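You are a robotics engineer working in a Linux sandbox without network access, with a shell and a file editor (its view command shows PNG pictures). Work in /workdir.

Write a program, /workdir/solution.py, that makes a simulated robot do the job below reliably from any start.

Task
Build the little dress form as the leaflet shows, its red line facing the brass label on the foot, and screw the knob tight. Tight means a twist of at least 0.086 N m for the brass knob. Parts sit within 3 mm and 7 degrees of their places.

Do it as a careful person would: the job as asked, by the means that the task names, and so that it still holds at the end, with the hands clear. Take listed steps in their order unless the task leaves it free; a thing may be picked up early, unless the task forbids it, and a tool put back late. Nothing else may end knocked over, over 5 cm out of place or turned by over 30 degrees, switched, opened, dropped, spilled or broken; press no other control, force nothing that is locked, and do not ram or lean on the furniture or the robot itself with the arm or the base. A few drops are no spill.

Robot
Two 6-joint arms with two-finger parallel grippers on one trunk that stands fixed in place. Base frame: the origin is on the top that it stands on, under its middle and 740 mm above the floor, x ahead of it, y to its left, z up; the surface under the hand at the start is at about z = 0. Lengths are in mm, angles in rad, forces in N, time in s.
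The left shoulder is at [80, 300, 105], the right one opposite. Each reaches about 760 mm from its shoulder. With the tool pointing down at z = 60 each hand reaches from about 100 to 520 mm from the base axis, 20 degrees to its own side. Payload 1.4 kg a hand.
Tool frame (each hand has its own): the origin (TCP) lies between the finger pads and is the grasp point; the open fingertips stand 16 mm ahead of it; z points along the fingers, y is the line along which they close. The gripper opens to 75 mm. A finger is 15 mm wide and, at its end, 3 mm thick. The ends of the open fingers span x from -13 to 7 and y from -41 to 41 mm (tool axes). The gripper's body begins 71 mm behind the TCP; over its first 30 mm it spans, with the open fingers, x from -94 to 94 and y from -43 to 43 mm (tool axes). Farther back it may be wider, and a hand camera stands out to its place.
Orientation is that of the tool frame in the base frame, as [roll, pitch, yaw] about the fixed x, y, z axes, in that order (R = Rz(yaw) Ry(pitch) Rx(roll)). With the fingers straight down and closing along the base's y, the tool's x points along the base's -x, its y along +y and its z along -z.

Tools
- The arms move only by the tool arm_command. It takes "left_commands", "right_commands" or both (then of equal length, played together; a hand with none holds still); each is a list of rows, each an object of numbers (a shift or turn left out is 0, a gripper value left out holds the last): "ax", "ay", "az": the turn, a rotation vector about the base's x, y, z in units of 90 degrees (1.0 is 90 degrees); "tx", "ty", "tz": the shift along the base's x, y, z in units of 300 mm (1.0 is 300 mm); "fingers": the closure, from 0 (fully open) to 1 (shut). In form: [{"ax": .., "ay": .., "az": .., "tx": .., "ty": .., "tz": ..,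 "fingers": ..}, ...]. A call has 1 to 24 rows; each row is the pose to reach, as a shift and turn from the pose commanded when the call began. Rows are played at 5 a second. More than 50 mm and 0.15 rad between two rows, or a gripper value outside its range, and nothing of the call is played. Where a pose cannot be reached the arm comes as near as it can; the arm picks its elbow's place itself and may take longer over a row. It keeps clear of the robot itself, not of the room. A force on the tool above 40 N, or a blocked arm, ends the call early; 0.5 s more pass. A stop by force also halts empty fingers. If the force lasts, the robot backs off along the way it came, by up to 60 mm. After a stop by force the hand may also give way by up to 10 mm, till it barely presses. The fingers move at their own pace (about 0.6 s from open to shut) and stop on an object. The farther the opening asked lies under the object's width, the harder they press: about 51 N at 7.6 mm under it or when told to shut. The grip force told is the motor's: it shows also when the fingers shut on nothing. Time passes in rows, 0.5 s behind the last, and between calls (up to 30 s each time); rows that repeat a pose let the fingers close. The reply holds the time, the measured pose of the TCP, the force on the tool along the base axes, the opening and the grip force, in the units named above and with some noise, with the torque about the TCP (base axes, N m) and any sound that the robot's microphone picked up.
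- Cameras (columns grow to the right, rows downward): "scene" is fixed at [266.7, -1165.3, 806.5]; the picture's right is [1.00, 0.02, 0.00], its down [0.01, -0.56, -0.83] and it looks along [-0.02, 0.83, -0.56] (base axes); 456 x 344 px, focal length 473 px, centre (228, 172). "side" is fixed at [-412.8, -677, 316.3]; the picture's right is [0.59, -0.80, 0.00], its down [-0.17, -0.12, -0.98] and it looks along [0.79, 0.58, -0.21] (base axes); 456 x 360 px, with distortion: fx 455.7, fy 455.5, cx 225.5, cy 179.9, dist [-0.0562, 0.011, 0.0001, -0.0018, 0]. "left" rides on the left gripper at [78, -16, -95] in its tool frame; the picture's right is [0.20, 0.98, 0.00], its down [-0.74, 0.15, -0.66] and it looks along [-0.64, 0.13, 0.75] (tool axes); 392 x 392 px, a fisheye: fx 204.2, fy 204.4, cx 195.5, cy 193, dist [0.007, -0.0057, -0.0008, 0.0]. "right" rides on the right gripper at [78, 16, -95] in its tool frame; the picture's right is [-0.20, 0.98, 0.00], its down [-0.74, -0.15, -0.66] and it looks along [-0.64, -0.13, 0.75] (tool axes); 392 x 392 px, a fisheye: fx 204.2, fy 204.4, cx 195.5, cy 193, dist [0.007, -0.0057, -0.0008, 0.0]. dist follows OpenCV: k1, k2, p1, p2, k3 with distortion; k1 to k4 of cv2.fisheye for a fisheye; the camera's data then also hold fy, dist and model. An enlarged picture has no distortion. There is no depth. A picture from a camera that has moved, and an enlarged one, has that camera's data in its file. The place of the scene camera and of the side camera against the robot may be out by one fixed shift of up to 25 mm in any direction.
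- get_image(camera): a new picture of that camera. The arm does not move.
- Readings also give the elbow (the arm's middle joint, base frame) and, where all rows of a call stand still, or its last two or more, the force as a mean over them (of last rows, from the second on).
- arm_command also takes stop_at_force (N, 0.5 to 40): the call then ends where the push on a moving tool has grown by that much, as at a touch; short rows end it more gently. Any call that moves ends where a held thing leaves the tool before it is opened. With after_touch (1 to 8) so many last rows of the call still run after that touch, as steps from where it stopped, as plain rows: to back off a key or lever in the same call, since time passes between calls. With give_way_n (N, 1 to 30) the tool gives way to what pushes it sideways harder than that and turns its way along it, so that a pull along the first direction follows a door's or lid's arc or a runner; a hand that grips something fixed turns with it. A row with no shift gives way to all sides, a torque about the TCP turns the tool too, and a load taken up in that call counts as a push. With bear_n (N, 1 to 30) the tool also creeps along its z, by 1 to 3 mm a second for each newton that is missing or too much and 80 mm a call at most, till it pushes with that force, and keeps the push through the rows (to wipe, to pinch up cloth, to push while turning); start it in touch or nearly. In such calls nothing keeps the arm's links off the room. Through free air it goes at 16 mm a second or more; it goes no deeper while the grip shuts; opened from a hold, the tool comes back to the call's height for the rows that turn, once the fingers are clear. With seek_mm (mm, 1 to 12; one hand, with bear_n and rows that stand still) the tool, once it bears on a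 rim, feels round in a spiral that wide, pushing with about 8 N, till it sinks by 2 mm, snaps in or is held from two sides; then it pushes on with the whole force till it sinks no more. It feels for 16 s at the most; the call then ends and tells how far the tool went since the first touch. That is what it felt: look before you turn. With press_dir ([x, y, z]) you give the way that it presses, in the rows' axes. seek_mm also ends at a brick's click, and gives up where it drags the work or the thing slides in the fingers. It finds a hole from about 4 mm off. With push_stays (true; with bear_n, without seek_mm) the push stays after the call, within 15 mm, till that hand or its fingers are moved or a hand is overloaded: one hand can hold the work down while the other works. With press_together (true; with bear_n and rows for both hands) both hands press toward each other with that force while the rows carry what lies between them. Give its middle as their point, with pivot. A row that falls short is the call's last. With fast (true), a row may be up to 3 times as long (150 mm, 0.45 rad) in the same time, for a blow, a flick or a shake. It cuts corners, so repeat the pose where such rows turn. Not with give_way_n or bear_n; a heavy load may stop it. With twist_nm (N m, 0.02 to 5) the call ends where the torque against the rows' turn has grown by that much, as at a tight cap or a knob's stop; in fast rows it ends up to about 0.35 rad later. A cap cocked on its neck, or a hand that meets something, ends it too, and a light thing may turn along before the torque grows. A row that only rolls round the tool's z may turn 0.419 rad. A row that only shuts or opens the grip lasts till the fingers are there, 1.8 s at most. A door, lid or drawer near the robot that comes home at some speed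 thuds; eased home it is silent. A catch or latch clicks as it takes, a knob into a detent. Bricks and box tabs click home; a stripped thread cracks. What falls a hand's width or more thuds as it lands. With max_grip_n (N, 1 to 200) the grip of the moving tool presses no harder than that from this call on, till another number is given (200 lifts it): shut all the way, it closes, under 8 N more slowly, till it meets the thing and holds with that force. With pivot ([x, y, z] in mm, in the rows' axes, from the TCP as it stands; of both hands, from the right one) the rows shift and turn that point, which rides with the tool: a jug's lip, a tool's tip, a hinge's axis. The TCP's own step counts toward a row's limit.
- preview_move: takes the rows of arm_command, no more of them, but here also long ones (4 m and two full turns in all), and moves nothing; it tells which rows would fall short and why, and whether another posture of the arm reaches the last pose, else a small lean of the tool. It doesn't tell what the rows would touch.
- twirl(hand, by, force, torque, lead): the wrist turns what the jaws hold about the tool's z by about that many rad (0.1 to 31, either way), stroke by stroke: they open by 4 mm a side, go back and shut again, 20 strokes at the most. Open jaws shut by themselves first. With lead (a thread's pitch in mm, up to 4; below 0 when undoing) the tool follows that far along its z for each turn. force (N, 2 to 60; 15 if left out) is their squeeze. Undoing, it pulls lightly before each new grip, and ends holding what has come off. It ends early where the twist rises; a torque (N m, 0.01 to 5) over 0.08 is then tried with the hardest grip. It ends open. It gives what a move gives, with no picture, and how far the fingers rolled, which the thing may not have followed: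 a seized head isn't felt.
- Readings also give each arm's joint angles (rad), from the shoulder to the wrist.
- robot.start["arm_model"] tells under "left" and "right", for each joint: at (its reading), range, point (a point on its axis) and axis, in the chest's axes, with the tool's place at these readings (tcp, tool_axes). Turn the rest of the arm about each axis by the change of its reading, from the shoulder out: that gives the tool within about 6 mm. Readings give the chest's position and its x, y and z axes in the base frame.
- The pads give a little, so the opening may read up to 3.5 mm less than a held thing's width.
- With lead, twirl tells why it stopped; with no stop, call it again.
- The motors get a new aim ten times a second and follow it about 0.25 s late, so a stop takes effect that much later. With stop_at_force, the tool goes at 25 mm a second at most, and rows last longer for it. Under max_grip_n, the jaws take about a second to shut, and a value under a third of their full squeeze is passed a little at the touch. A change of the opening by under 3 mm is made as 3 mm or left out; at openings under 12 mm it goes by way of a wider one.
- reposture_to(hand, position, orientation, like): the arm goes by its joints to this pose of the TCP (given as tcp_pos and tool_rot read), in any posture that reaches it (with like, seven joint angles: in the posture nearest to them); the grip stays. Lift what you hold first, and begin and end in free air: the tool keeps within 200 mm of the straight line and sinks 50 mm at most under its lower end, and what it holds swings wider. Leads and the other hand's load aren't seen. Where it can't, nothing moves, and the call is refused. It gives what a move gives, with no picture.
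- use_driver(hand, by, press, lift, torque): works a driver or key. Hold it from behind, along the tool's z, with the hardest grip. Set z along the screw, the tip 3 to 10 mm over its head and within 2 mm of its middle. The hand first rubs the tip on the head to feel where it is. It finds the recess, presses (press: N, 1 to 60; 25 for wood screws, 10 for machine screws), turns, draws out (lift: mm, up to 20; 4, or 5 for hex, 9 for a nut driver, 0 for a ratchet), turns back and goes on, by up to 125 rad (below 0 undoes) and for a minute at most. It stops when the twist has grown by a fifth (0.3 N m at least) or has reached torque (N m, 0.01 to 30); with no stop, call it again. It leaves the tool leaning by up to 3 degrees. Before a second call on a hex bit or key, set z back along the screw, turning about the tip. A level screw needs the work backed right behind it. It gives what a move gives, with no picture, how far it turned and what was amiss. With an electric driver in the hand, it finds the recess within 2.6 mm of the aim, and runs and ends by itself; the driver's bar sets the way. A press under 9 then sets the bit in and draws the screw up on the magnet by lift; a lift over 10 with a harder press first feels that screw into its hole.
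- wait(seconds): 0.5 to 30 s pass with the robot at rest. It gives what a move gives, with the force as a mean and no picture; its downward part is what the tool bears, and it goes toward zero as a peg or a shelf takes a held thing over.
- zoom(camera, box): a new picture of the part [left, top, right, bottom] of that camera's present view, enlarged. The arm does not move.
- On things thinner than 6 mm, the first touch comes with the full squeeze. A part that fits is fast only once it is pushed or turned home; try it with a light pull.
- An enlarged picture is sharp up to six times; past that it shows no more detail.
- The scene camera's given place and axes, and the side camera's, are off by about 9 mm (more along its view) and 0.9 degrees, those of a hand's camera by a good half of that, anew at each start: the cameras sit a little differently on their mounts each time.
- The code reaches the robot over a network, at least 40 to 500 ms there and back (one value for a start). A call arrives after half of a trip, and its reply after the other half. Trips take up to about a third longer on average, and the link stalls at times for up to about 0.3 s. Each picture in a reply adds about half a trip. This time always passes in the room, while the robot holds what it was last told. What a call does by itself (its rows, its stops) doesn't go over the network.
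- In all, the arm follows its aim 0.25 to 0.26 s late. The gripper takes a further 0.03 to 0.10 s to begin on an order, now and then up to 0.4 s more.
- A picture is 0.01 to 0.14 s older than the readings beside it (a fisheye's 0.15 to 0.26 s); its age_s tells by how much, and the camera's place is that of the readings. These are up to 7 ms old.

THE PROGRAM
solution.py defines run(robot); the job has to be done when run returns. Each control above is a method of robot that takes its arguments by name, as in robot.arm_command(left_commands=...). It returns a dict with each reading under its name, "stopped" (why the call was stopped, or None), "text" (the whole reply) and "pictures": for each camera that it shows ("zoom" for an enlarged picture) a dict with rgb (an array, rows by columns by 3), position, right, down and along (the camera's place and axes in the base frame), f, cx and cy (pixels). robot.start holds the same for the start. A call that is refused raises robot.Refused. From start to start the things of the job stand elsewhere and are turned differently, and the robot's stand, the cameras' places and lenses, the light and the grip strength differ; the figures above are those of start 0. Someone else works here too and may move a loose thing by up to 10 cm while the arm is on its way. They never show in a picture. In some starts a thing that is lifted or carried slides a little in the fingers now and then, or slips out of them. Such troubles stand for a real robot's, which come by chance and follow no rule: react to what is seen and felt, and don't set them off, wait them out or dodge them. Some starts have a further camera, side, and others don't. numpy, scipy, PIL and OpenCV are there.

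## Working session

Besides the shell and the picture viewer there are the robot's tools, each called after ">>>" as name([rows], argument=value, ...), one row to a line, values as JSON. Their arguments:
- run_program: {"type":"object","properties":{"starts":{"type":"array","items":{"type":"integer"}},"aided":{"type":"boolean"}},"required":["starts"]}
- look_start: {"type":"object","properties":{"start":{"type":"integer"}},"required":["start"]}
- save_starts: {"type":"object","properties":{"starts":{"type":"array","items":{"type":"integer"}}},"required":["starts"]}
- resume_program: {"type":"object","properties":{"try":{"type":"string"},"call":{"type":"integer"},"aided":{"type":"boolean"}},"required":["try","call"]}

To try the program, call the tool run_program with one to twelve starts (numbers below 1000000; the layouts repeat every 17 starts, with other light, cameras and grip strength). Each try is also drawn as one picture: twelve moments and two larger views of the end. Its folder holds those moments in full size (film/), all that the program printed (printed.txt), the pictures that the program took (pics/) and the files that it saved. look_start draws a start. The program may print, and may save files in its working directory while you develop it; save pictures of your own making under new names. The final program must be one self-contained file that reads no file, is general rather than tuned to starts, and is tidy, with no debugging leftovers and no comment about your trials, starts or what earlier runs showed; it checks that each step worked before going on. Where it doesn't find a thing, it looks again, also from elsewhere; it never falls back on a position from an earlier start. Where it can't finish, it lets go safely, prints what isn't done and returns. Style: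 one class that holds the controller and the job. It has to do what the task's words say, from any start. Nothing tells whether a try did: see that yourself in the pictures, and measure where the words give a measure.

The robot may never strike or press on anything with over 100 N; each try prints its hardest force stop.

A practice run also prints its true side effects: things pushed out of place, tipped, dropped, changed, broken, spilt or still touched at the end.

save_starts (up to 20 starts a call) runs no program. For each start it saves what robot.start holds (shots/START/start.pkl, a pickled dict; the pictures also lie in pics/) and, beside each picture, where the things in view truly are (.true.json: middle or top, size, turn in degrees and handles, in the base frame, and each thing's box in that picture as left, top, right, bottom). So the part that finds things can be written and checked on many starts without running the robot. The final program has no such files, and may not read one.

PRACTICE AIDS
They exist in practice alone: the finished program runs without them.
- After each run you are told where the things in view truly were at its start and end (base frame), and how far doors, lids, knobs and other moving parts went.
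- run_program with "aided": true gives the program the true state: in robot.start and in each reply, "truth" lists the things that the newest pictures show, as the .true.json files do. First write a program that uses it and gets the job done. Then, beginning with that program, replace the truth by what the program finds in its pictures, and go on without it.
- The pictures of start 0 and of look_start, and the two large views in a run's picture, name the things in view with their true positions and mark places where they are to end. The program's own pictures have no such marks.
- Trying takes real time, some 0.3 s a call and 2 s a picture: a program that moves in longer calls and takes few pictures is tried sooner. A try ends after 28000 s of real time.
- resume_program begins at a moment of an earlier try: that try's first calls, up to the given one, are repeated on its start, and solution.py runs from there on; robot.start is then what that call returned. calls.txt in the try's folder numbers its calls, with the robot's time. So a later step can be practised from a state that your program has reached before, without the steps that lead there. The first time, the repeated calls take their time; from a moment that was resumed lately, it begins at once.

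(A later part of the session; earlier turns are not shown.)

```bash
cd /workdir && cat src/f_find.py
```

```text
    # ------------------------------------------------------------ finding the parts

    def loose(self):
        """The parts that stand on the table by themselves."""
        return [name for name in ORDER if name not in self.built[1:] and name not in self.holder]

    def missing(self):
        return [name for name in self.loose() if name not in self.poses]

    def past_robot(self, hand, points):
        """Which points in the base frame no link of the robot hides from a hand's camera."""
        eye, other = self.tool(hand, True)[0][:3, 3], self.other(hand)
        own = [part[:WRIST] for part in self.balls(hand, self.arms[hand].angles)]
        middles, radii = (np.concatenate(group) for group in zip(
            own, self.balls(other, self.arms[other].angles, loaded=False), (BODY_BALLS[:, :3], BODY_BALLS[:, 3])))
        ray = points - eye
        along = (unit(ray) @ (middles - eye).T).clip(0, np.linalg.norm(ray, axis=1)[:, None])
        square = ((middles - eye) ** 2).sum(1) - 2 * along * (unit(ray) @ (middles - eye).T) + along ** 2
        return (square > radii ** 2).all(1)

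    def open_table(self, hand, picture):
        """A mask of the pixels that look down at the table past the robot and the known parts."""
        camera = self.tool(hand, True)[0]
        pixels = np.stack(np.meshgrid(*[np.arange(0.5, size, 2) for size in picture.size]), -1)
        sight = rays(picture, pixels.reshape(-1, 2))
        drop = -sight @ camera[2, :3]
        free = (drop > 0.3) & shows(picture, pixels, 1).ravel()
        points = sight[free] * (camera[2, 3] / drop[free])[:, None]
        free[free] = self.unblocked(points, self.blockers(hand)) & self.past_robot(hand, carry(camera, points))
        mask = cv2.resize(free.reshape(pixels.shape[:2]).astype(np.float32), picture.size.tolist())
        return cv2.erode(mask, np.ones((3, 3)))

    def candidates(self, hand, picture):
        """Spots where a missing part's paint shows amid the table's: (score, name, x, y), the best first."""
        camera, mask, found = self.tool(hand, True)[0], self.open_table(hand, picture), []
        near = np.hypot(np.linalg.norm(CELLS - camera[:2, 3], axis=-1), camera[2, 3]) < 500
        table = likeness(picture.colour, PAINT['table'], 5)
        for name in self.missing():
            paint, height, inner, outer = MARKS[name]
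            paints = [paint, 'cream'] if name in self.upset and name in SECTIONS else [paint]
            painted = np.max([likeness(picture.colour, PAINT[paint]) for paint in paints], 0)
            layers = np.dstack([painted * (1 - table) * mask, table * mask, mask])
            own, bare, seen = from_above(picture, camera, layers, height)
            own, seen = ring_mean(own, 0, inner), ring_mean(seen, outer, outer + 12)
            bare = ring_mean(bare, outer, outer + 12) / (seen + 0.01)
            score = own * np.minimum(bare, 0.8) * (near & (own > 0.45) & (seen > 0.4))
            peaks = (score > 0) & (score == cv2.dilate(score, np.ones((15, 15))))
            peaks &= bare > (0.6 if len(self.missing()) > 2 else 0.4)
            found += sorted(((score[i, j], name, *CELLS[i, j]) for i, j in np.argwhere(peaks)), reverse=True)[:3]
        return sorted(found, reverse=True)

    def fit_anew(self, name, spot, hand, picture):
        """The best fit of a part that rests on the table near a spot; after a fall it may lie or lean anyhow."""
        blockers, upset = self.blockers(hand), name in self.upset

        def trial(seed, leaning):
            slack = leaning * np.array([3, 3, 3, 0.15, 0.15, 0.15])
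            self.believe(name, seed, on_table(seed, 6, 0.2) + slack)
            frame, jacobian = self.in_view(name, hand)
            del self.poses[name]
            return Record(name=name, seed=seed, slack=slack, frame=frame, cov=jacobian @ self.cov @ jacobian.T)

        def judged(t, change):
            t.fit = self.match(name, t.frame, t.cov, picture, blockers, change)
            t.quality = t.fit.quality - 0.04 * t.slack.any() if t.fit and t.fit.share > 0.7 else 0
            if name == 'foot' and t.quality and not self.label_shown(t.frame @ pose(t.fit.change), picture, blockers):
                t.quality *= 0.8
            return t

        results = []
        for tip in [0] + TIPS[name] * (upset or name == 'knob'):
            trials = [trial(at(*spot) @ rest, upset) for rest in resting_poses(name, self.shapes[name], tip)]
            found = [(t, *self.search(name, t.frame, t.cov, picture, blockers, 400)) for t in trials]
            for t, change, _ in sorted(found, key=lambda f: -f[2])[:max(4, len(found) // 6)]:
                results += [judged(trial(t.seed, leaning), change) for leaning in {False, upset}]
        # On its head a keyed part has only an outline to match, which an upright one matches as well.
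        return max(results, key=lambda t: t.quality + 0.1 * (name in KEYED and tilt_of(t.seed) < 0.1))

    def colours_on(self, solid, faces, across, frame, picture, blockers, squareness):
        """The colours along strips through those of a solid's faces that the camera sees squarely enough."""
        points = carry(frame, solid.centres[faces, None] + np.outer(across, [1, 0, 0]))
        middles = points[:, len(across) // 2]
        facing = -(solid.normals[faces] @ frame[:3, :3].T * unit(middles)).sum(1)
        seen = (facing > squareness) & shows(picture, project(picture, middles))
        for i in (0, len(across) // 2, -1):
            seen &= self.unblocked(points[:, i], blockers)
        return sample(picture.colour, project(picture, points))[seen]

    def label_shown(self, frame, picture, blockers):
        """Whether the brass label lies where this pose of the foot has it."""
        colours = self.colours_on(self.shapes['foot'][2], [-1], np.arange(-20, 21, 5), frame, picture, blockers, 0.2)
        return likeness(colours, PAINT['label']).sum() > 5.4

    def front_shown(self, name, hand, picture):
        """1 if the red line is on the side where a section's pose has it, -1 if it is not, and 0 if that is unclear."""
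        solid, frame, blockers = self.shapes[name][0], self.in_view(name, hand)[0], self.blockers(hand, name)
        line = np.flatnonzero((solid.paints == PAINT['red']) & (np.roll(solid.paints, 1) == PAINT['cream']))
        votes = []
        for side, faces in ((1, line), (-1, line - 20)):
            strips = self.colours_on(solid, faces, np.arange(-7, 8), frame, picture, blockers, 0.55)
            cream = (likeness(strips, PAINT['cream'], 16) > 0.5).sum(1)
            contrast = np.sort(strips[..., 2])[:, 10] - strips[:, 3:12, 2].min(1)
            votes += [side] * ((contrast > 0.3) & (cream > 5)).sum() + [-side] * ((contrast < 0.2) & (cream > 12)).sum()
        return np.sign(sum(votes)) * (len(votes) > 1 and len(set(votes)) == 1)

    def examine(self, name):
        """Looks squarely at one of a section's long sides, to tell its front from its back by the red line."""
        frame = self.poses[name]
        points = (frame @ at(x=[-25, 25], z=10))[:, :3, 3]
        hands = sorted(SIDES, key=lambda hand: -SIDES[hand] * frame[1, 3])

        def squarely(toward):
            free = np.min([self.room_at(name, points.mean(0) + way * toward) for way in (45, 70, 100, 140)], 0) > 8
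            return 2 * np.abs(toward @ frame[:3, 1]).clip(max=0.9) + free + toward @ whim

        for attempt, hand in enumerate(hands * 5):
            whim = 0.06 * attempt * self.random.normal(size=3)
            self.park(self.other(hand))
            if not self.take_view(hand, points, (15, 85), (150, 330), squarely):
                continue
            self.doubt(name, on_table(frame, 1, 0.03))
            picture = self.picture(hand, self.corners(name))
            seen = self.measure(name, hand, picture)
            if seen is False:
                return self.lose(name)
            front = seen and self.front_shown(name, hand, picture)
            if front == -1:
                flip = at(y=2 * self.shapes[name][0].middle[1], yaw=np.pi)
                part, of_part = self.part(name)
                self.believe(name, part @ flip, on_table(frame, 1.5, 0.03), adjoint(flip) @ of_part)
                self.measure(name, hand, picture)
            if front:
                return self.unread.discard(name)
        raise Unfinished(f'the red line of the {name} cannot be made out')

    def discover(self, hand, picture):
        """Looks closely at whatever may be a missing part, and takes it in if its shape is clear."""
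        spots = self.candidates(hand, picture)
        while spots:
            spot = np.array(spots[0][2:])
            here = [s for s in spots if np.hypot(*(s[2:] - spot)) < 32]
            spots = [s for s in spots if s not in here]
            here = [s for s in here if s[1] not in self.poses]
            if not here:
                continue
            box = np.meshgrid(*np.outer([1, 1], [-1, 1]) * (max(MARKS[s[1]][3] for s in here) + 5), [0, 45])
            close = self.picture(hand, np.stack(box, -1).reshape(-1, 3) + [*spot, 0])
            best = max((self.fit_anew(s[1], s[2:], hand, close) for s in here), key=lambda trial: trial.quality)
            if best.quality > 0.7:
                self.hints[best.name] = np.r_[spot, 0]
            if best.quality > 0.8:
                self.believe(best.name, best.seed, on_table(best.seed, 100, 1) + best.slack)
                self.absorb(best.fit, self.in_view(best.name, hand)[1])
                self.unread |= {best.name} & set(KEYED[1:])
                for name in self.built[1:] if best.name == 'foot' else ():
                    self.expect_seated(name)

    def review(self, hand, picture):
        """Checks the loose parts in a wide picture and seeks the missing ones; true if none had moved."""
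        eye, gone = self.tool(hand, True)[0][:3, 3], []
        distances = {name: np.linalg.norm(self.poses[name][:3, 3] - eye) for name in self.loose() if name in self.poses}
        for name in sorted(distances, key=lambda n: distances[n] / MARKS[n][3]):
            if (distances[name] < 500 and self.past_robot(hand, self.corners(name)).all()
                    and self.measure(name, hand, picture) is False):
                gone.append(name)
        gone = [name for name in gone if self.look_at(hand, [name], self.corners(name, 12))[0] is False]
        gone = [name for name in gone if name != 'foot' or len(self.built) < 4]
        for name in gone:
            self.lose(name)
        if self.missing():
            self.discover(hand, picture)
        return not gone

    def survey(self):
        """Looks over the whole table, which also calibrates the arms and shows where the cards stand."""
        views = []
        for hand, arm in self.arms.items():
            self.regain(hand)
            data = self.robot.get_image(camera=hand)['pictures'][hand]
            arm.table = np.median(log_colour(data['rgb'])[20:150, 60:330].reshape(-1, 3), 0)
            arm.lens = as_picture(data, arm.table)
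            self.glide(hand, at(x=-40, z=55) @ self.tool(hand)[0] @ at(pitch=-0.2))
        for hand, side in SIDES.items():
            for x, y, yaw, tilt in SURVEY:
                if self.travel(hand, angles_for(hand, at(x, y * side, 180) @ pointing(yaw * side * DEG, tilt * DEG))):
                    picture = self.picture(hand)
                    self.review(hand, picture)
                    views.append((hand, self.arms[hand].angles, picture, self.open_table(hand, picture)))
            self.park(hand)
        self.map_table(views)

    def map_table(self, views):
        """Finds the cards and the side wall: they hide the table's top in all the wide pictures."""
        layers = 0
        for hand, angles, picture, mask in views:
            camera = true_tool(hand, angles, self.arms[hand].errors) @ true_mount(hand, self.arms[hand].errors)
            layers += from_above(picture, camera, np.dstack([likeness(picture.colour, PAINT['table']) * mask, mask]), 0)
        hidden, xs, ys = layers[0] < 0.42 * layers[1], CELLS[:, 0, 0], CELLS[0, :, 1]
        beside = hidden[(xs > 60) & (xs < 420)].mean(0) > 0.7
        self.wall = ys[beside & (ys > 450)].min(initial=ys[-1])
        deep = cv2.erode(np.uint8(hidden), np.ones((150 // CELL, 1)), anchor=(0, 0)) > 0
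        fronts = np.where(deep & ~beside & (xs[:, None] > 380), xs[:, None], 999).min(0)
        self.cards = []
        for first, last in runs_of(fronts < 680):
            if last - first > 60 // CELL:
                fronts[first:last] = median_filter(fronts[first:last], 200 // CELL)  # a part may stand before a card
                pieces = np.array_split(np.arange(first, last), (last - first) * CELL // 100 + 1)
                self.cards += [(fronts[piece].min() - 5, ys[piece[0]] - 3, ys[piece[-1]] + 3) for piece in pieces]

    def find_missing(self):
        """Seeks each missing part near where it was last seen, then all over the table, from ever other sides."""
        for attempt in range(60):
            if not self.missing():
                return
            name = self.missing()[0]
            if attempt > 11 and len(self.built) > 1:
                self.upset.add(name)
            fell_on_stack = name == ORDER[len(self.built)] and attempt % 6 == 1
            hint = self.hints.get(name)
            if hint is None or attempt % 12 > 5:
                hint = self.random.uniform([100, -520, 0], [560, 520, 0])
            if fell_on_stack:
                points, limits = (self.seat(name)[0] @ at(z=[-20, 50]))[:, :3, 3], [(5, 40), (160, 320)]
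            else:
                points, limits = hint[None] * [1, 1, 0], [(42, 66), (240, 360)]
            side = unit(self.random.normal(size=3) * [1, 1, 0])
            for hand in sorted(SIDES, key=lambda h: -SIDES[h] * points[0, 1] + self.random.normal() * 100):
                self.park(self.other(hand))
                if self.take_view(hand, points, *limits, lambda toward: toward @ side):
                    if fell_on_stack:
                        self.seek_on_stack(name, [hand])
                    self.review(hand, self.picture(hand))
                    break
        require(not self.missing(), 'not found: ' + ', '.join(self.missing()))
```

```bash
cd /workdir && cat src/g_handle.py
```

```text
    # ------------------------------------------------------------ handling parts

    def hold(self, name, hand):
        """Notes that a part now rides with a tool."""
        (tool, of_tool), (part, of_part) = self.tool(hand), self.part(name)
        frame = inverse(tool) @ part
        self.believe(name, frame, IN_JAWS, of_part - adjoint(inverse(frame)) @ of_tool)
        self.holder[name], self.rested[name] = hand, part
        self.upset.add(name)

    def let_go(self, name):
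        """Opens the jaws from a part, which stays where it is."""
        frame, jacobian = self.part(name)
        self.believe(name, frame, np.zeros(6), jacobian)
        hand = self.holder.pop(name)
        self.set_jaws(hand, opening(self.gap(hand)))

    def lose(self, name):
        """Forgets where a part is, but for a hint where to look first."""
        self.hints[name] = self.part(name)[0][:3, 3]
        if name in self.holder:
            self.set_jaws(self.holder.pop(name), OPEN_GAP)
        for lost in self.built if name == 'foot' else [name]:
            del self.poses[lost]

    def lift(self, hand, height):
        """Raises a tool by that height, or as far as it goes."""
        return any(self.glide(hand, at(z=share * height) @ self.tool(hand)[0], 5, learn=0) for share in (1, 0.6, 0.3))

    def back_off(self, hand):
        """Draws a tool back along its fingers, and up if the arm reaches that high."""
        tool = self.tool(hand)[0]
        return any(self.glide(hand, at(z=lift) @ tool @ at(z=-35), learn=0) for lift in (30, 12, 0))

    def reach_for(self, hand, tool):
        """Travels to where back_off() would take a tool from that pose."""
        return any(self.travel(hand, self.angles_to(hand, at(z=lift) @ tool @ at(z=-35))) for lift in (30, 12, 0))

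    def still_held(self, name):
        """Measures how a part sits in the jaws now; it is given up as lost if they are empty."""
        hand = self.holder[name]
        if self.gap(hand) < 2 or self.reading[hand + '_finger_force'] < 0.5:
            self.lose(name)
            return False
        for scale in (0.6, 5):
            self.doubt(name, scale * IN_JAWS)
            if self.look_at(hand, [name], self.corners(name, 3 * scale + 6))[0]:
                break
        return True

    def bring(self, name, frame):
        """Carries a held part to a pose in free air, going on if it has only slid in the jaws."""
        hand = self.holder[name]
        for _ in range(3):
            around = {n: f[:2, 3] for n, f in self.poses.items() if n != name}
            arrived = self.approach(hand, frame @ inverse(self.poses[name]))
            if not self.still_held(name) or any(n not in self.poses or np.hypot(*(self.poses[n][:2, 3] - xy)) > 15
                                                for n, xy in around.items()):
                return False
            if arrived:
                return True
        return False

    def confirm(self, hand, name):
        """Measures a loose part closely; it is given up as lost if it is not near where it was."""
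        for shift in (0.5, 5):
            self.doubt(name, on_table(self.poses[name], shift, shift / 50))
            if self.look_at(hand, [name], self.corners(name, 5 + shift))[0]:
                return True
        self.lose(name)
        return False

    def close_on(self, hand, name, width):
        """Grips a part; if it is not felt between the jaws, they open again."""
        if name == 'ring':
            felt = self.close_on_felt(hand)
        else:
            self.set_jaws(hand, 0, 30)
            felt = -9 < self.gap(hand) - width < 3
        if felt:
            self.hold(name, hand)
        else:
            self.set_jaws(hand, opening(width))
            self.doubt(name, IN_JAWS if name in self.holder else on_table(self.poses[name], 3, 0.1))
        return felt

    def close_on_felt(self, hand):
        """Seeks the opening at which the ring is held, but not squashed so that its bore would bind."""
        gap = FELT_GAP
        for _ in range(12):
            self.set_jaws(hand, gap, 30)
            excess = self.reading[hand + '_finger_force'] - 1.65
            if abs(excess) < 0.5:
                return True
            gap += np.clip(excess / 4, -0.4, 0.4)
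            self.set_jaws(hand, FELT_GAP + 10)
        return False

    def pick(self, name, plan):
        """Takes a part from the table as planned; true if it is held afterwards."""
        hand, curl = plan.hand, curl_for(name, self.poses[name])

        def grip(height):
            return withdrawn(self.poses[name] @ plan.grip, height, curl)

        self.park(self.other(hand))
        self.set_jaws(hand, opening(plan.width))
        if not (self.approach(hand, grip(HOVER)) and self.confirm(hand, name)):
            return False
        if not (self.glide(hand, grip(HOVER - 10)) and self.glide(hand, grip(7), rest=2) and self.confirm(hand, name)
                and self.glide(hand, grip(0), 4) and self.close_on(hand, name, plan.width)):
            self.back_off(hand)
            return False
        self.glide(hand, withdrawn(self.tool(hand)[0], HOVER, curl or None))
        return self.still_held(name)

    def set_down(self, name, place):
        """Carries a held part to a place on the table, and lets go once it touches."""
        hand = self.holder[name]
        if not (self.bring(name, at(z=HOVER) @ place)
                and self.glide(hand, at(z=8) @ place @ inverse(self.poses[name]), 10)):
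            return
        for _ in range(4):
            if self.press(hand, DOWN, 4, 2) < 8:
                break
        self.let_go(name)
        self.believe(name, place, on_table(place, 2, 0.04))
        self.back_off(hand)
        self.regain(hand)

    def put_aside(self, name):
        """Sets a held part down where it came from, or in a free place; failing that, the other hand takes it."""
        hand, home = self.holder[name], self.rested[name]
        if name == 'ring':
            self.set_jaws(hand, FELT_GAP - 5, 30)  # its bore need not stay round for this
        self.park(self.other(hand))
        lowest = carry(home, np.vstack([solid.points for solid in self.shapes[name]]))[:, 2].min()
        places = [home[None]] if lowest < 8 and self.room_at(name, home[:3, 3]) > 30 else []
        places = np.concatenate(places + [self.free_places(name, lying) for lying in {False, name == 'knob'}])
        places = (places[:, None] @ at(yaw=np.arange(0, 360 if name in ROUND else 1, 15) * DEG)).reshape(-1, 4, 4)
        scores = self.rate(hand, places @ inverse(self.poses[name]), [0, HOVER], opening(self.gap(hand)), near=[])
        if scores.max(initial=0) > LAST_RESORT:
            self.set_down(name, places[np.argmax(np.minimum(scores, 0.4))])
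        else:
            self.hand_over(name)

    def hand_over(self, name):
        """Passes a held part to the other hand, for a grip that it cannot be given on the table."""
        giver, plan = self.holder[name], self.meeting(name)
        taker = self.other(giver)
        if not plan:
            return

        def grip(back):
            return self.part(name)[0] @ plan.grip @ at(z=-back)

        def in_sight():
            return self.still_held(name) and self.look_at(taker, [name], self.corners(name, 10))[0]

        self.park(taker)
        self.set_jaws(taker, opening(plan.width))
        if not (self.travel(giver, plan.offer) and self.still_held(name)
                and self.travel(taker, self.angles_to(taker, grip(70)))):
            return
        stages = (32, 12), (12, 6), (0, 4)
        taken = (all(in_sight() and self.glide(taker, grip(back), pace, rest=2) for back, pace in stages)
                 and self.close_on(taker, name, plan.width))
        free = giver if taken else taker
        if taken:
            self.set_jaws(giver, opening(self.gap(giver)))
        self.glide(free, self.tool(free)[0] @ at(z=-35), 8, learn=0)
        self.park(free)
        if name in self.holder and self.still_held(name) and taken and plan.onward:
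            self.put_on(name)

    # ------------------------------------------------------------ building

    def watch_from_aside(self, hand, target, whim):
        """Brings the other camera to see a point at right angles to this hand's; returns the hands that see it."""
        across = unit(np.cross(self.tool(hand, True)[0][:3, 3] - target, [0, 0, 1]))

        def prefer(toward):
            return 1.5 * np.abs(toward @ across) + toward[:, 2].clip(max=0.1) + toward @ whim

        points = target + np.array([[0, 0, -25], [0, 0, 20]])
        found = self.take_view(self.other(hand), points, (-25, 60), (125, 420), prefer)
        return [hand, self.other(hand)] if found else [hand]

    def watch(self, name, hands):
        """Measures a held part against the one whose peg takes it; true if a camera saw both."""
        peg = PEG[name]
        tip = self.poses[peg] @ at(z=PEG_TIP[peg])
        around = carry(tip, np.array([[0, 0, -50.0]])) if peg in ('foot', 'shoulder') else self.corners(peg)
        pictures = {hand: self.picture(hand, np.vstack([self.corners(name), around])) for hand in hands}
        seen = []
        for fine in (False, True):
            self.doubt(name, 0.05 * IN_JAWS)
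            shape = 'stud' if fine and peg == 'shoulder' else peg
            self.doubt(peg, ON_STACK * {'foot': 0.01, 'stud': 0.2}.get(shape, 0.05))
            seen += [[self.measure(name, hand, picture, fine=fine),
                      self.measure(peg, hand, picture, fine=fine, shape=shape)] for hand, picture in pictures.items()]
        return any(map(all, seen))

    def watch_anew(self, name, hands):
        """Looks again with less trust; if that fails too, the topmost section is no longer taken to be in place."""
        self.doubt(PEG[name], ON_STACK)
        seen = self.still_held(name) and self.watch(name, hands)
        if not seen and name in self.holder and PEG[name] == self.built[-1] != 'foot':
            self.lose(self.built.pop())
        return seen

    def align(self, name, turn, hands):
        """Steers a held part until it hangs just over its peg; every approach scatters, so it may take many."""
        def goal(height):
            seat, tip = self.seat(name)
            return seat @ at(z=tip + height, yaw=turn)

        def misplaced(height):
            miss = step_of(inverse(goal(height)) @ self.part(name)[0])
            off = np.hypot(*miss[:2]) + 4 * np.hypot(*miss[3:5]) + (name not in ROUND) * 8 * abs(miss[5])
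            return max(off, abs(miss[2]) / 4)

        for attempt in range(40):
            allowed = 0.5 + 0.015 * attempt
            pressed = attempt and misplaced(7.5) < allowed + 0.2
            if pressed:
                self.press(hands[0], unit((goal(1) - self.part(name)[0])[:3, 3]), 2, 2)
            if attempt % 8 == 0 or misplaced(2.5) < allowed:
                if not (self.watch(name, hands) or self.watch_anew(name, hands)):
                    return False
                if attempt and misplaced(2.5) < allowed + 0.1:
                    return True
            if pressed:
                self.lift(hands[0], 9)
                self.regain(hands[0])
            if not self.settle(hands[0], goal(7.5) @ inverse(self.poses[name]), max(0.3, 1 / (attempt + 1))):
                return False
        return False

    def lower(self, name, turn, hands):
        """Slides an aligned part down its peg, twisting it a little if it catches; false if it does not go on."""
        hand, tip = hands[0], self.seat(name)[1]

        def height():
            return self.misplacement(name)[2]

        def aside():
            return np.hypot(*self.misplacement(name)[:2])

        def onward(rows, force):
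            way = self.seat(name)[0] @ at(z=height() - 25) - self.part(name)[0]
            return self.press(hand, unit(way[:3, 3]), rows, force)

        onward(3, 2)
        for twist in [0] if name in ROUND else [0, 2.5, -2.5, 4, -4]:
            if height() > tip - ENTERED and aside() < 2.5:
                goal = self.seat(name)[0] @ at(z=tip - 4.5, yaw=turn + twist * DEG)
                self.glide(hand, goal @ inverse(self.poses[name]), 3, learn=0)
                if tip - ENTERED < height() < tip - 2.3:
                    onward(2, 2)
        if height() > tip - ENTERED or aside() > 3.5:
            self.doubt(name, IN_JAWS)
            self.doubt(PEG[name], ON_STACK * (PEG[name] != 'foot'))
            seen = self.watch(name, hands)
            threaded = name == 'knob' and height() < tip - 2.5  # lifting it would lift the shoulder
            if not (threaded or seen and height() < tip - 3 and aside() < 1.5):
                return False
        if name == 'knob':
            onward(2, 2)
            return True
        while height() > 1 and aside() < 4.5 and onward(int(np.clip(height() / 3.2 + 1, 2, 6)), 3) > 1:
            pass
        return aside() < 4.5 or height() < tip - 7

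    def misplacement(self, name):
        """A part's shift and turn against its place on the stack."""
        return step_of(inverse(self.seat(name)[0]) @ self.part(name)[0])

    def expect_seated(self, name, spread=(0.5, 0.5, 2.5, 0.03, 0.03, 0.03), height=0.0):
        """Supposes that a part lies in its place on the stack, give or take the spread."""
        seat, (peg, of_peg) = self.seat(name)[0] @ at(z=height), self.part(PEG[name])
        self.believe(name, seat, spread, adjoint(inverse(seat) @ peg) @ of_peg)

    def seek_on_stack(self, name, hands):
        """Measures a part that may lie on the stack; it counts as missing if it is not seen there."""
        self.expect_seated(name)
        for spread in (0, 1):
            self.doubt(name, spread * np.array([3, 3, 12, 0.12, 0.12, 0.1]))
            pictures = {hand: self.picture(hand, self.corners(name, 12 + 20 * spread)) for hand in hands}
            for hand, picture in pictures.items():
                self.measure(PEG[name], hand, picture)
            seen = [self.measure(name, hand, picture, 0.65 + 0.1 * spread) for hand, picture in pictures.items()]
            if any(seen) and self.misplacement(name)[2] > -3:
                return
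        del self.poses[name]

    def seated(self, name):
        """Whether a part lies properly on the one below it; the knob at first rests on the end of its thread."""
        miss, highest = self.misplacement(name), 7.5 if name == 'knob' else 1.5
        return np.hypot(*miss[:2]) < 2 and -1.5 < miss[2] < highest and np.hypot(*miss[3:5]) < 0.05

    def put_on(self, name):
        """Carries a held part to the stack and sets it on its peg."""
        hand = self.holder[name]
        seat, tip = self.seat(name)
        turns = self.spins(name, seat)
        tools = seat @ at(yaw=turns) @ inverse(self.poses[name])
        scores = self.rate(hand, tools, [0, tip + ARRIVAL[-1]], opening(self.gap(hand)),
                           near=self.built[-2:] + [PEG[name]])
        turn = turns[scores.argmax()]
        stops = seat @ at(z=tip + ARRIVAL, yaw=turn)
        room = self.joint_room(hand, self.angles_to(hand, stops @ inverse(self.poses[name])))
        if not self.bring(name, stops[np.argmax(room.clip(max=0.05))]):
            return
        whim = np.zeros(3)
        for twist in np.radians([0, 0, 5, -5, 0, 5, -5]):
            if twist == 0:
                hands = self.watch_from_aside(hand, (seat @ at(z=tip))[:3, 3], whim)
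                whim = np.r_[0.5 * self.random.normal(size=2), name in KEYED]  # turns show better from above
            if not self.align(name, turn + twist, hands):
                break
            if self.lower(name, turn + twist, hands):
                self.hints[name] = seat[:3, 3]
                self.let_go(name)
                self.back_off(hand)
                self.regain(hand)
                return self.seek_on_stack(name, hands)
            self.lift(hand, 12)
            self.regain(hand)
            self.doubt(name, IN_JAWS * [0.5, 0.5, 0.5, 0.5, 0.5, 2])
            self.doubt(PEG[name], ON_STACK * (PEG[name] != 'foot'))
        self.lift(hand, 25)
```

```bash
cd /workdir && cat src/a_head.py; cat ed.py; cat sm; cat lg
```

```text
"""Builds the little dress form on its iron foot and screws the brass knob tight.

The hand cameras match shape models of the parts to their pictures.  One Kalman filter holds the
poses of all parts together with the errors of both arms, so every look also calibrates the arm.
Lengths are in mm, angles in rad, and poses are 4 x 4 matrices.  A part's own frame has its origin
in the middle of its underside, z up, x along its length, and its front toward -y.
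"""
from types import SimpleNamespace as Record

import cv2
import numpy as np
from scipy.ndimage import median_filter
from scipy.spatial import ConvexHull
from scipy.spatial.transform import Rotation

DEG = np.pi / 180
DOWN = np.array([0, 0, -1])

# ---------------------------------------------------------------- the robot

SIDES = {'left': 1, 'right': -1}
JOINT_ZERO = np.array([0, 0, 90, 90, 90, 0]) * DEG
JOINT_LOW = np.array([-2.583, -1.536, 0.035, -1.536, 0.035, -2.059])
JOINT_HIGH = np.array([3.019, 2.059, 3.054, 1.536, 3.107, 2.059])
JOINT_POINTS = np.array([[60, 300, 64], [80, 300, 105], [80, 300, 369], [325, 300, 429], [325, 300, 355],
                         [325, 300, 319.7]])
JOINT_AXES = np.array([[0, 0, -1], [0, 1, 0], [0, 1, 0], [0, 1, 0], [1, 0, 0], [0, 0, 1]])
TOOL_POINT = np.array([281, 300, 188.7])
JOINT_LAG = np.array([7.5, 18, 11, 10, 9.5, 9.5]) * 1e-3  # how far friction keeps a joint behind its aim
JOINT_PLAY = np.array([3, 0.5, 0, 0, 1, 1]) * 1e-3  # how far a link stays behind its motor
CAMERA_MOUNT = {'left': (78, -16, -94.8, -0.5997, -0.4879, 1.3036),
                'right': (78, 16, -94.8, -0.5154, -0.6325, 1.6898)}
# Balls (x, y, z, radius) that fill the left arm's links in their zero posture, the hand and a finger.
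LINK_BALLS = [[(60, 300, 35, 46), (70, 300, 100, 46)],
              [(80, 300, z, 36) for z in (155, 205, 255, 310)] + [(80, 300, 369, 46)],
              [(105, 300, 405, 48)] + [(x, 300, 429, 35) for x in (150, 195, 240, 285)],
              [(325, 300, 429, 40), (350, 300, 390, 40), (365, 300, 355, 44)],
              [(325, 300, 345, 36), (409, 300, 365, 45)]]
WRIST, HAND = 11, 17  # where these begin among an arm's balls
HAND_BALLS = ([(85, -18, -106, 21), (5, -4, -114, 12), (30, -9, -112, 12), (55, -13, -110, 12), (-44, 0, -108, 34),
               (-44, 0, -140, 34), (-80, 0, -98, 24)]
              + [(x, y, -74, 18) for x in (-80, -45, -10) for y in (-30, 0, 30)])
FINGER_BALLS = [(2, 2, 13.5, 3.5), (-4, 2, 13.5, 3.5), (0, 4, 3, 5.5), (-12, 4, 2, 5.5), (-1, 7, -12, 8),
                (-22, 7, -10, 8), (-3, 10, -30, 11), (-22, 10, -28, 11), (-42, 10, -30, 11), (-7, 14, -52, 15),
                (-35, 14, -52, 15), (-62, 14, -52, 15), (-85, 14, -56, 15)]
BODY_BALLS = np.array([(70, y, 100, 56) for y in (-300, 300)]
                      + [(64, y, 21, 48) for y in (-375, -300, -225, 225, 300, 375)]
                      + [(26 - 0.39 * z, 0, z, 38) for z in range(0, 600, 40)] + [(-20, 0, 20, 60)])
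FINGER = [(-62, 46, 13, -40), (-20, 23, 8, -17), (0, 13, 4, -7), (16, 6, 1.5, -1)]  # z, half width and thickness, x
PARKED = np.array([-0.75, -0.45, 1.35, 0.95, 1.57, 0])  # joint angles that keep an arm out of the other's way
FISHEYE_RIM = 222  # the radius of a hand camera's picture, in pixels
OPEN_GAP = 75.0

# What is estimated of each arm: where it lies in the filter's state, its expected value and its spread.
OFFSETS, STAND, SAG, MOUNT, WOBBLE = slice(0, 6), slice(6, 12), slice(12, 15), slice(15, 21), slice(21, 27)
ARM_MEAN = np.r_[0, 0.008, [0] * 8, -0.019, 0, 1.7e-5, 2.3e-5, 4.5e-5, [0] * 12]
ARM_SPREAD = np.r_[0.008, 0.008, 0.01, 0.055, 0.04, 0.04, 25, 12, 12, 0.003, 0.005, 0.001, [1.5e-5] * 3,
                   3, 3.5, 6, [0.006] * 3, [0.55] * 3, [0.002] * 3]

# ---------------------------------------------------------------- the parts

# Colours as (brightness, red - blue, green - others) in log units against the table's colour:
# the mean, then the lower triangle of the root of the covariance.
PAINTS = {
    'table': (0.15, 0.01, 0.00, 0.204, 0.002, 0.052, 0.000, 0.000, 0.025),
    'cream': (-0.02, 0.45, 0.05, 0.310, 0.010, 0.071, 0.003, 0.005, 0.027),
    'wood': (-0.14, 0.70, 0.05, 0.333, -0.004, 0.085, 0.007, 0.015, 0.034),
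    'brown': (-0.64, 0.55, -0.04, 0.350, 0.034, 0.163, 0.005, 0.005, 0.028),
    'yellow': (0.01, 1.12, 0.31, 0.269, -0.142, 0.254, -0.068, 0.105, 0.036),
    'green': (-0.32, 0.10, 0.38, 0.269, 0.043, 0.079, -0.085, -0.067, 0.072),
    'blue': (-0.34, -0.46, -0.11, 0.255, 0.114, 0.164, 0.001, 0.004, 0.027),
    'purple': (-0.27, -0.02, -0.38, 0.265, 0.046, 0.076, 0.065, 0.061, 0.072),
    'red': (-0.75, 1.07, -0.38, 0.313, -0.051, 0.202, 0.036, -0.097, 0.066),
    'black': (-0.69, 0.22, -0.01, 0.441, 0.025, 0.074, 0.005, 0.004, 0.028),
    'brass': (-0.55, 1.09, 0.26, 0.301, -0.060, 0.304, -0.029, 0.083, 0.051),
    'steel': (-0.32, 0.17, 0.00, 0.532, 0.000, 0.111, 0.001, 0.001, 0.027),
    'label': (-0.06, 1.18, 0.28, 0.202, -0.032, 0.119, -0.009, 0.037, 0.031),
    'hole': (-1.43, 0.84, -0.09, 0.548, -0.085, 0.187, 0.026, 0.007, 0.174),
    'felt': (-0.43, 0.59, -0.25, 0.418, -0.029, 0.194, 0.039, -0.104, 0.043),
    'iron': (-0.66, 0.14, -0.01, 0.273, 0.033, 0.101, 0.000, 0.000, 0.026),
}
PAINT = {name: number for number, name in enumerate(PAINTS)}
PAINT_MEAN = np.array([p[:3] for p in PAINTS.values()], np.float32)
PAINT_WHITEN = np.linalg.inv([[[p[3], 0, 0], [p[4], p[5], 0], p[6:]] for p in PAINTS.values()]).astype(np.float32)
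OPPONENT = np.array([[1 / 3, 1 / 3, 1 / 3], [1, 0, -1], [-0.5, 1, -0.5]], np.float32)

# Outlines at several heights: (z, half length, half depth, y of the middle), or (z, radius).
SECTIONS = {
    'seat': [(0, 40.1, 27.1, 1), (10, 41.95, 28.65, 1.5), (20.1, 42.75, 29.2, 1.9), (26, 42.85, 29.3, 1.95)],
    'hip': [(0, 42.7, 29.15, 2), (11, 41.5, 28.6, 1.75), (22.1, 38.85, 27.2, 1.25), (28, 37.3, 26.3, 1)],
    'waist': [(0, 37.15, 26.1, 1), (10, 33.7, 24.25, 0.55), (20.1, 30.5, 22.2, 0.2), (26, 29.7, 21.7, 0)],
    'midriff': [(0, 29.4, 21.45, 0), (10, 30.2, 22.25, -0.4), (20.1, 32.1, 24.05, -0.7), (26, 33, 25.1, -1)],
    'bust': [(0, 33.15, 25.05, -1), (12, 35.6, 28.25, -2.45), (24.1, 38, 29.1, -2.8), (30, 38.75, 27.85, -2)],
}
SHOULDER = [(0, 38.6, 27.6, -2), (9, 41.4, 25.35, -0.25), (17, 43.2, 22.35, 0.9), (23, 39, 19.7, 0.8),
            (28, 28.7, 17.2, 0.5), (31, 17.1, 15.8, 0)]
# The parts in the leaflet's order.
ORDER = ['foot', 'ring', 'sleeve', 'plate', 'seat', 'hip', 'waist', 'midriff', 'bust', 'shoulder', 'neck', 'disc',
         'knob']
HEIGHT = dict(zip(ORDER, [20, 18, 36, 13, 26, 28, 26, 26, 30, 31, 18, 10, 28]))
ROUND = ('ring', 'sleeve', 'neck', 'disc', 'knob')
KEYED = ORDER[3:10]
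# Whose post, tenon or stud takes each part, and how high the tip of that is.
PEG = {**dict.fromkeys(ORDER[1:4], 'foot'), **dict(zip(KEYED[1:], KEYED)), **dict.fromkeys(ORDER[10:], 'shoulder')}
PEG_TIP = {'foot': 83, 'shoulder': 70.5, **{name: HEIGHT[name] + 9.05 for name in KEYED[:-1]}}
# How a part is gripped by its sides: the height and the y of the pads' middle, and the width there.
GRIP = {'ring': (12.5, 0, 54), 'sleeve': (25, 0, 32), 'plate': (11.5, 0, 54), 'seat': (15, 1.9, 58.6),
        'hip': (13, 1.9, 58), 'waist': (12.5, 0.9, 51.5), 'midriff': (16, -1, 50), 'bust': (16, -2.7, 58.2),
        'shoulder': (12, -1.5, 54), 'neck': (12, 0, 29), 'disc': (11, 0, 31), 'knob': (10.5, 0, 21.6)}
# By how many degrees a part may have tipped over in a fall; the ring, sleeve and disc are alike at both ends.
TIPS = {'foot': [], 'ring': [90], 'sleeve': [90], 'shoulder': [110], 'neck': [95, 180], 'disc': [90], 'knob': [90],
        **{name: [90, 157, 180] for name in KEYED[:-1]}}
# What marks a part from above: its paint, at which height, the radius within it and the radius beyond it.
MARKS = {'foot': ('iron', 18, 48, 70), 'ring': ('felt', 14, 22, 35), 'sleeve': ('brown', 22, 13, 30),
         'plate': ('brown', 12, 26, 47), 'seat': ('blue', 26, 27, 55), 'hip': ('green', 28, 25, 55),
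         'waist': ('black', 26, 21, 50), 'midriff': ('yellow', 26, 24, 46), 'bust': ('purple', 30, 27, 54),
         'shoulder': ('cream', 18, 23, 52), 'neck': ('cream', 11, 12, 23), 'disc': ('brown', 7, 13, 22),
         'knob': ('brass', 11, 8, 21)}

# Spreads of a part's shift along and turn about its own axes.
SHAPE_SPREAD = np.array([0.04, 0.04, 0.04, 0.002, 0.002, 0.002])  # what the models' own errors add to a fit
IN_JAWS = np.array([1.2, 1.2, 1.2, 0.03, 0.03, 0.03])  # how far a part may shift as the jaws close on it
ON_POST = np.array([0.25, 0.25, 0.2, 0.003, 0.003, 0.06])  # the play of the plate
ON_TENON = np.array([0.25, 0.25, 0.1, 0.0003, 0.0003, 0.03])  # the play of a section
ON_STACK = np.array([2, 2, 0.3, 0.012, 0.012, 0.05])  # how far a push may shift a part within the stack's play
SIZE_SPREAD = 0.15  # by how much a part may look too large or too small, which misjudges its distance

# ---------------------------------------------------------------- the work

CELL = 3  # the side of a cell in the map of the table
CELLS = np.stack(np.meshgrid(np.arange(-30, 780, CELL), np.arange(-750, 750, CELL), indexing='ij'), -1)
# The left hand's poses for looking over the table: x, y, and the yaw and tilt in degrees.
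SURVEY = [(380, 340, 15, 30), (260, 290, 45, 30), (260, 390, 75, 30), (300, 340, 75, 40), (300, 140, 30, 20),
          (140, 40, -45, 30), (340, 40, -90, 40), (260, 290, -60, 30)]
HOVER = 40  # how far above a part the hand stops to look at it
ARRIVAL = np.array([26, 21, 16, 12])  # how far above its peg's tip a carried part stops, if the arm reaches that high
ENTERED = 4.2  # how far a part sinks below its peg's tip only if it is on it; the arm yields by less
ELBOW_ROOM = 98  # how near one thing may lie to another without that getting in the hand's way
LAST_RESORT = 0.005  # the score of a pose that only just works
FELT_GAP = 48.4  # the felt ring would be squashed by a firm grip
KNOB_GAP = 40  # how far the jaws open between two strokes round the knob
KNOB_GRIP = 13  # how high the jaws hold the mounted knob, well clear of the disc
TIGHT, FIRM = 0.11, 0.145  # N m beyond the joints' friction: a twist that will do, and the one aimed at
OFF_PLACE, OFF_LINE = 3, 7 * DEG  # how far a part may end shifted and turned

import re
def sub(path, old, new):
    t=open(path).read(); assert t.count(old)==1,(path,old,t.count(old)); open(path,'w').write(t.replace(old,new))
def method(path,name,new):
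    t=open(path).read()
    m=re.search(r'    def %s\(.*?(?=\n    def |\n    @static|\n    # ---|\Z)'%name,t,re.S);assert m,name
    open(path,'w').write(t[:m.start()]+(new.strip('\n')+'\n' if new else '')+t[m.end()+(not new):])
A,B,C,D,E,F,G,H='src/a_head.py src/b_math.py src/c_shape.py src/d_core.py src/e_plan.py src/f_find.py src/g_handle.py src/h_job.py'.split()
#!/bin/bash
# summary of a run
for d in $(ls -d runs/$1_start* | sort -V); do echo "== ${d##*start}: $(tail -1 $d/log.txt | cut -c1-50) | $(grep -o '[a-z_]* FAILED\|STOPPED\|OUT OF\|LEANT\|SOUND\|lose [a-z]*\|hand_over\|put_aside\|NOT DONE.*\|rock' $d/log.txt | sed 's/ FAILED/!/' | sort | uniq -c | awk '{n=$1;$1="";printf "%s x%d,",$0,n}')"; grep inspect $d/log.txt | tail -1 | cut -c8-170; done
#!/bin/bash
# lg RUN START [pattern]
grep -v '^ *p[0-9]' $(printf 'runs/%03d_start%s' $1 $2)/log.txt | grep -E "${3:-.}" | cut -c1-${W:-125}
```

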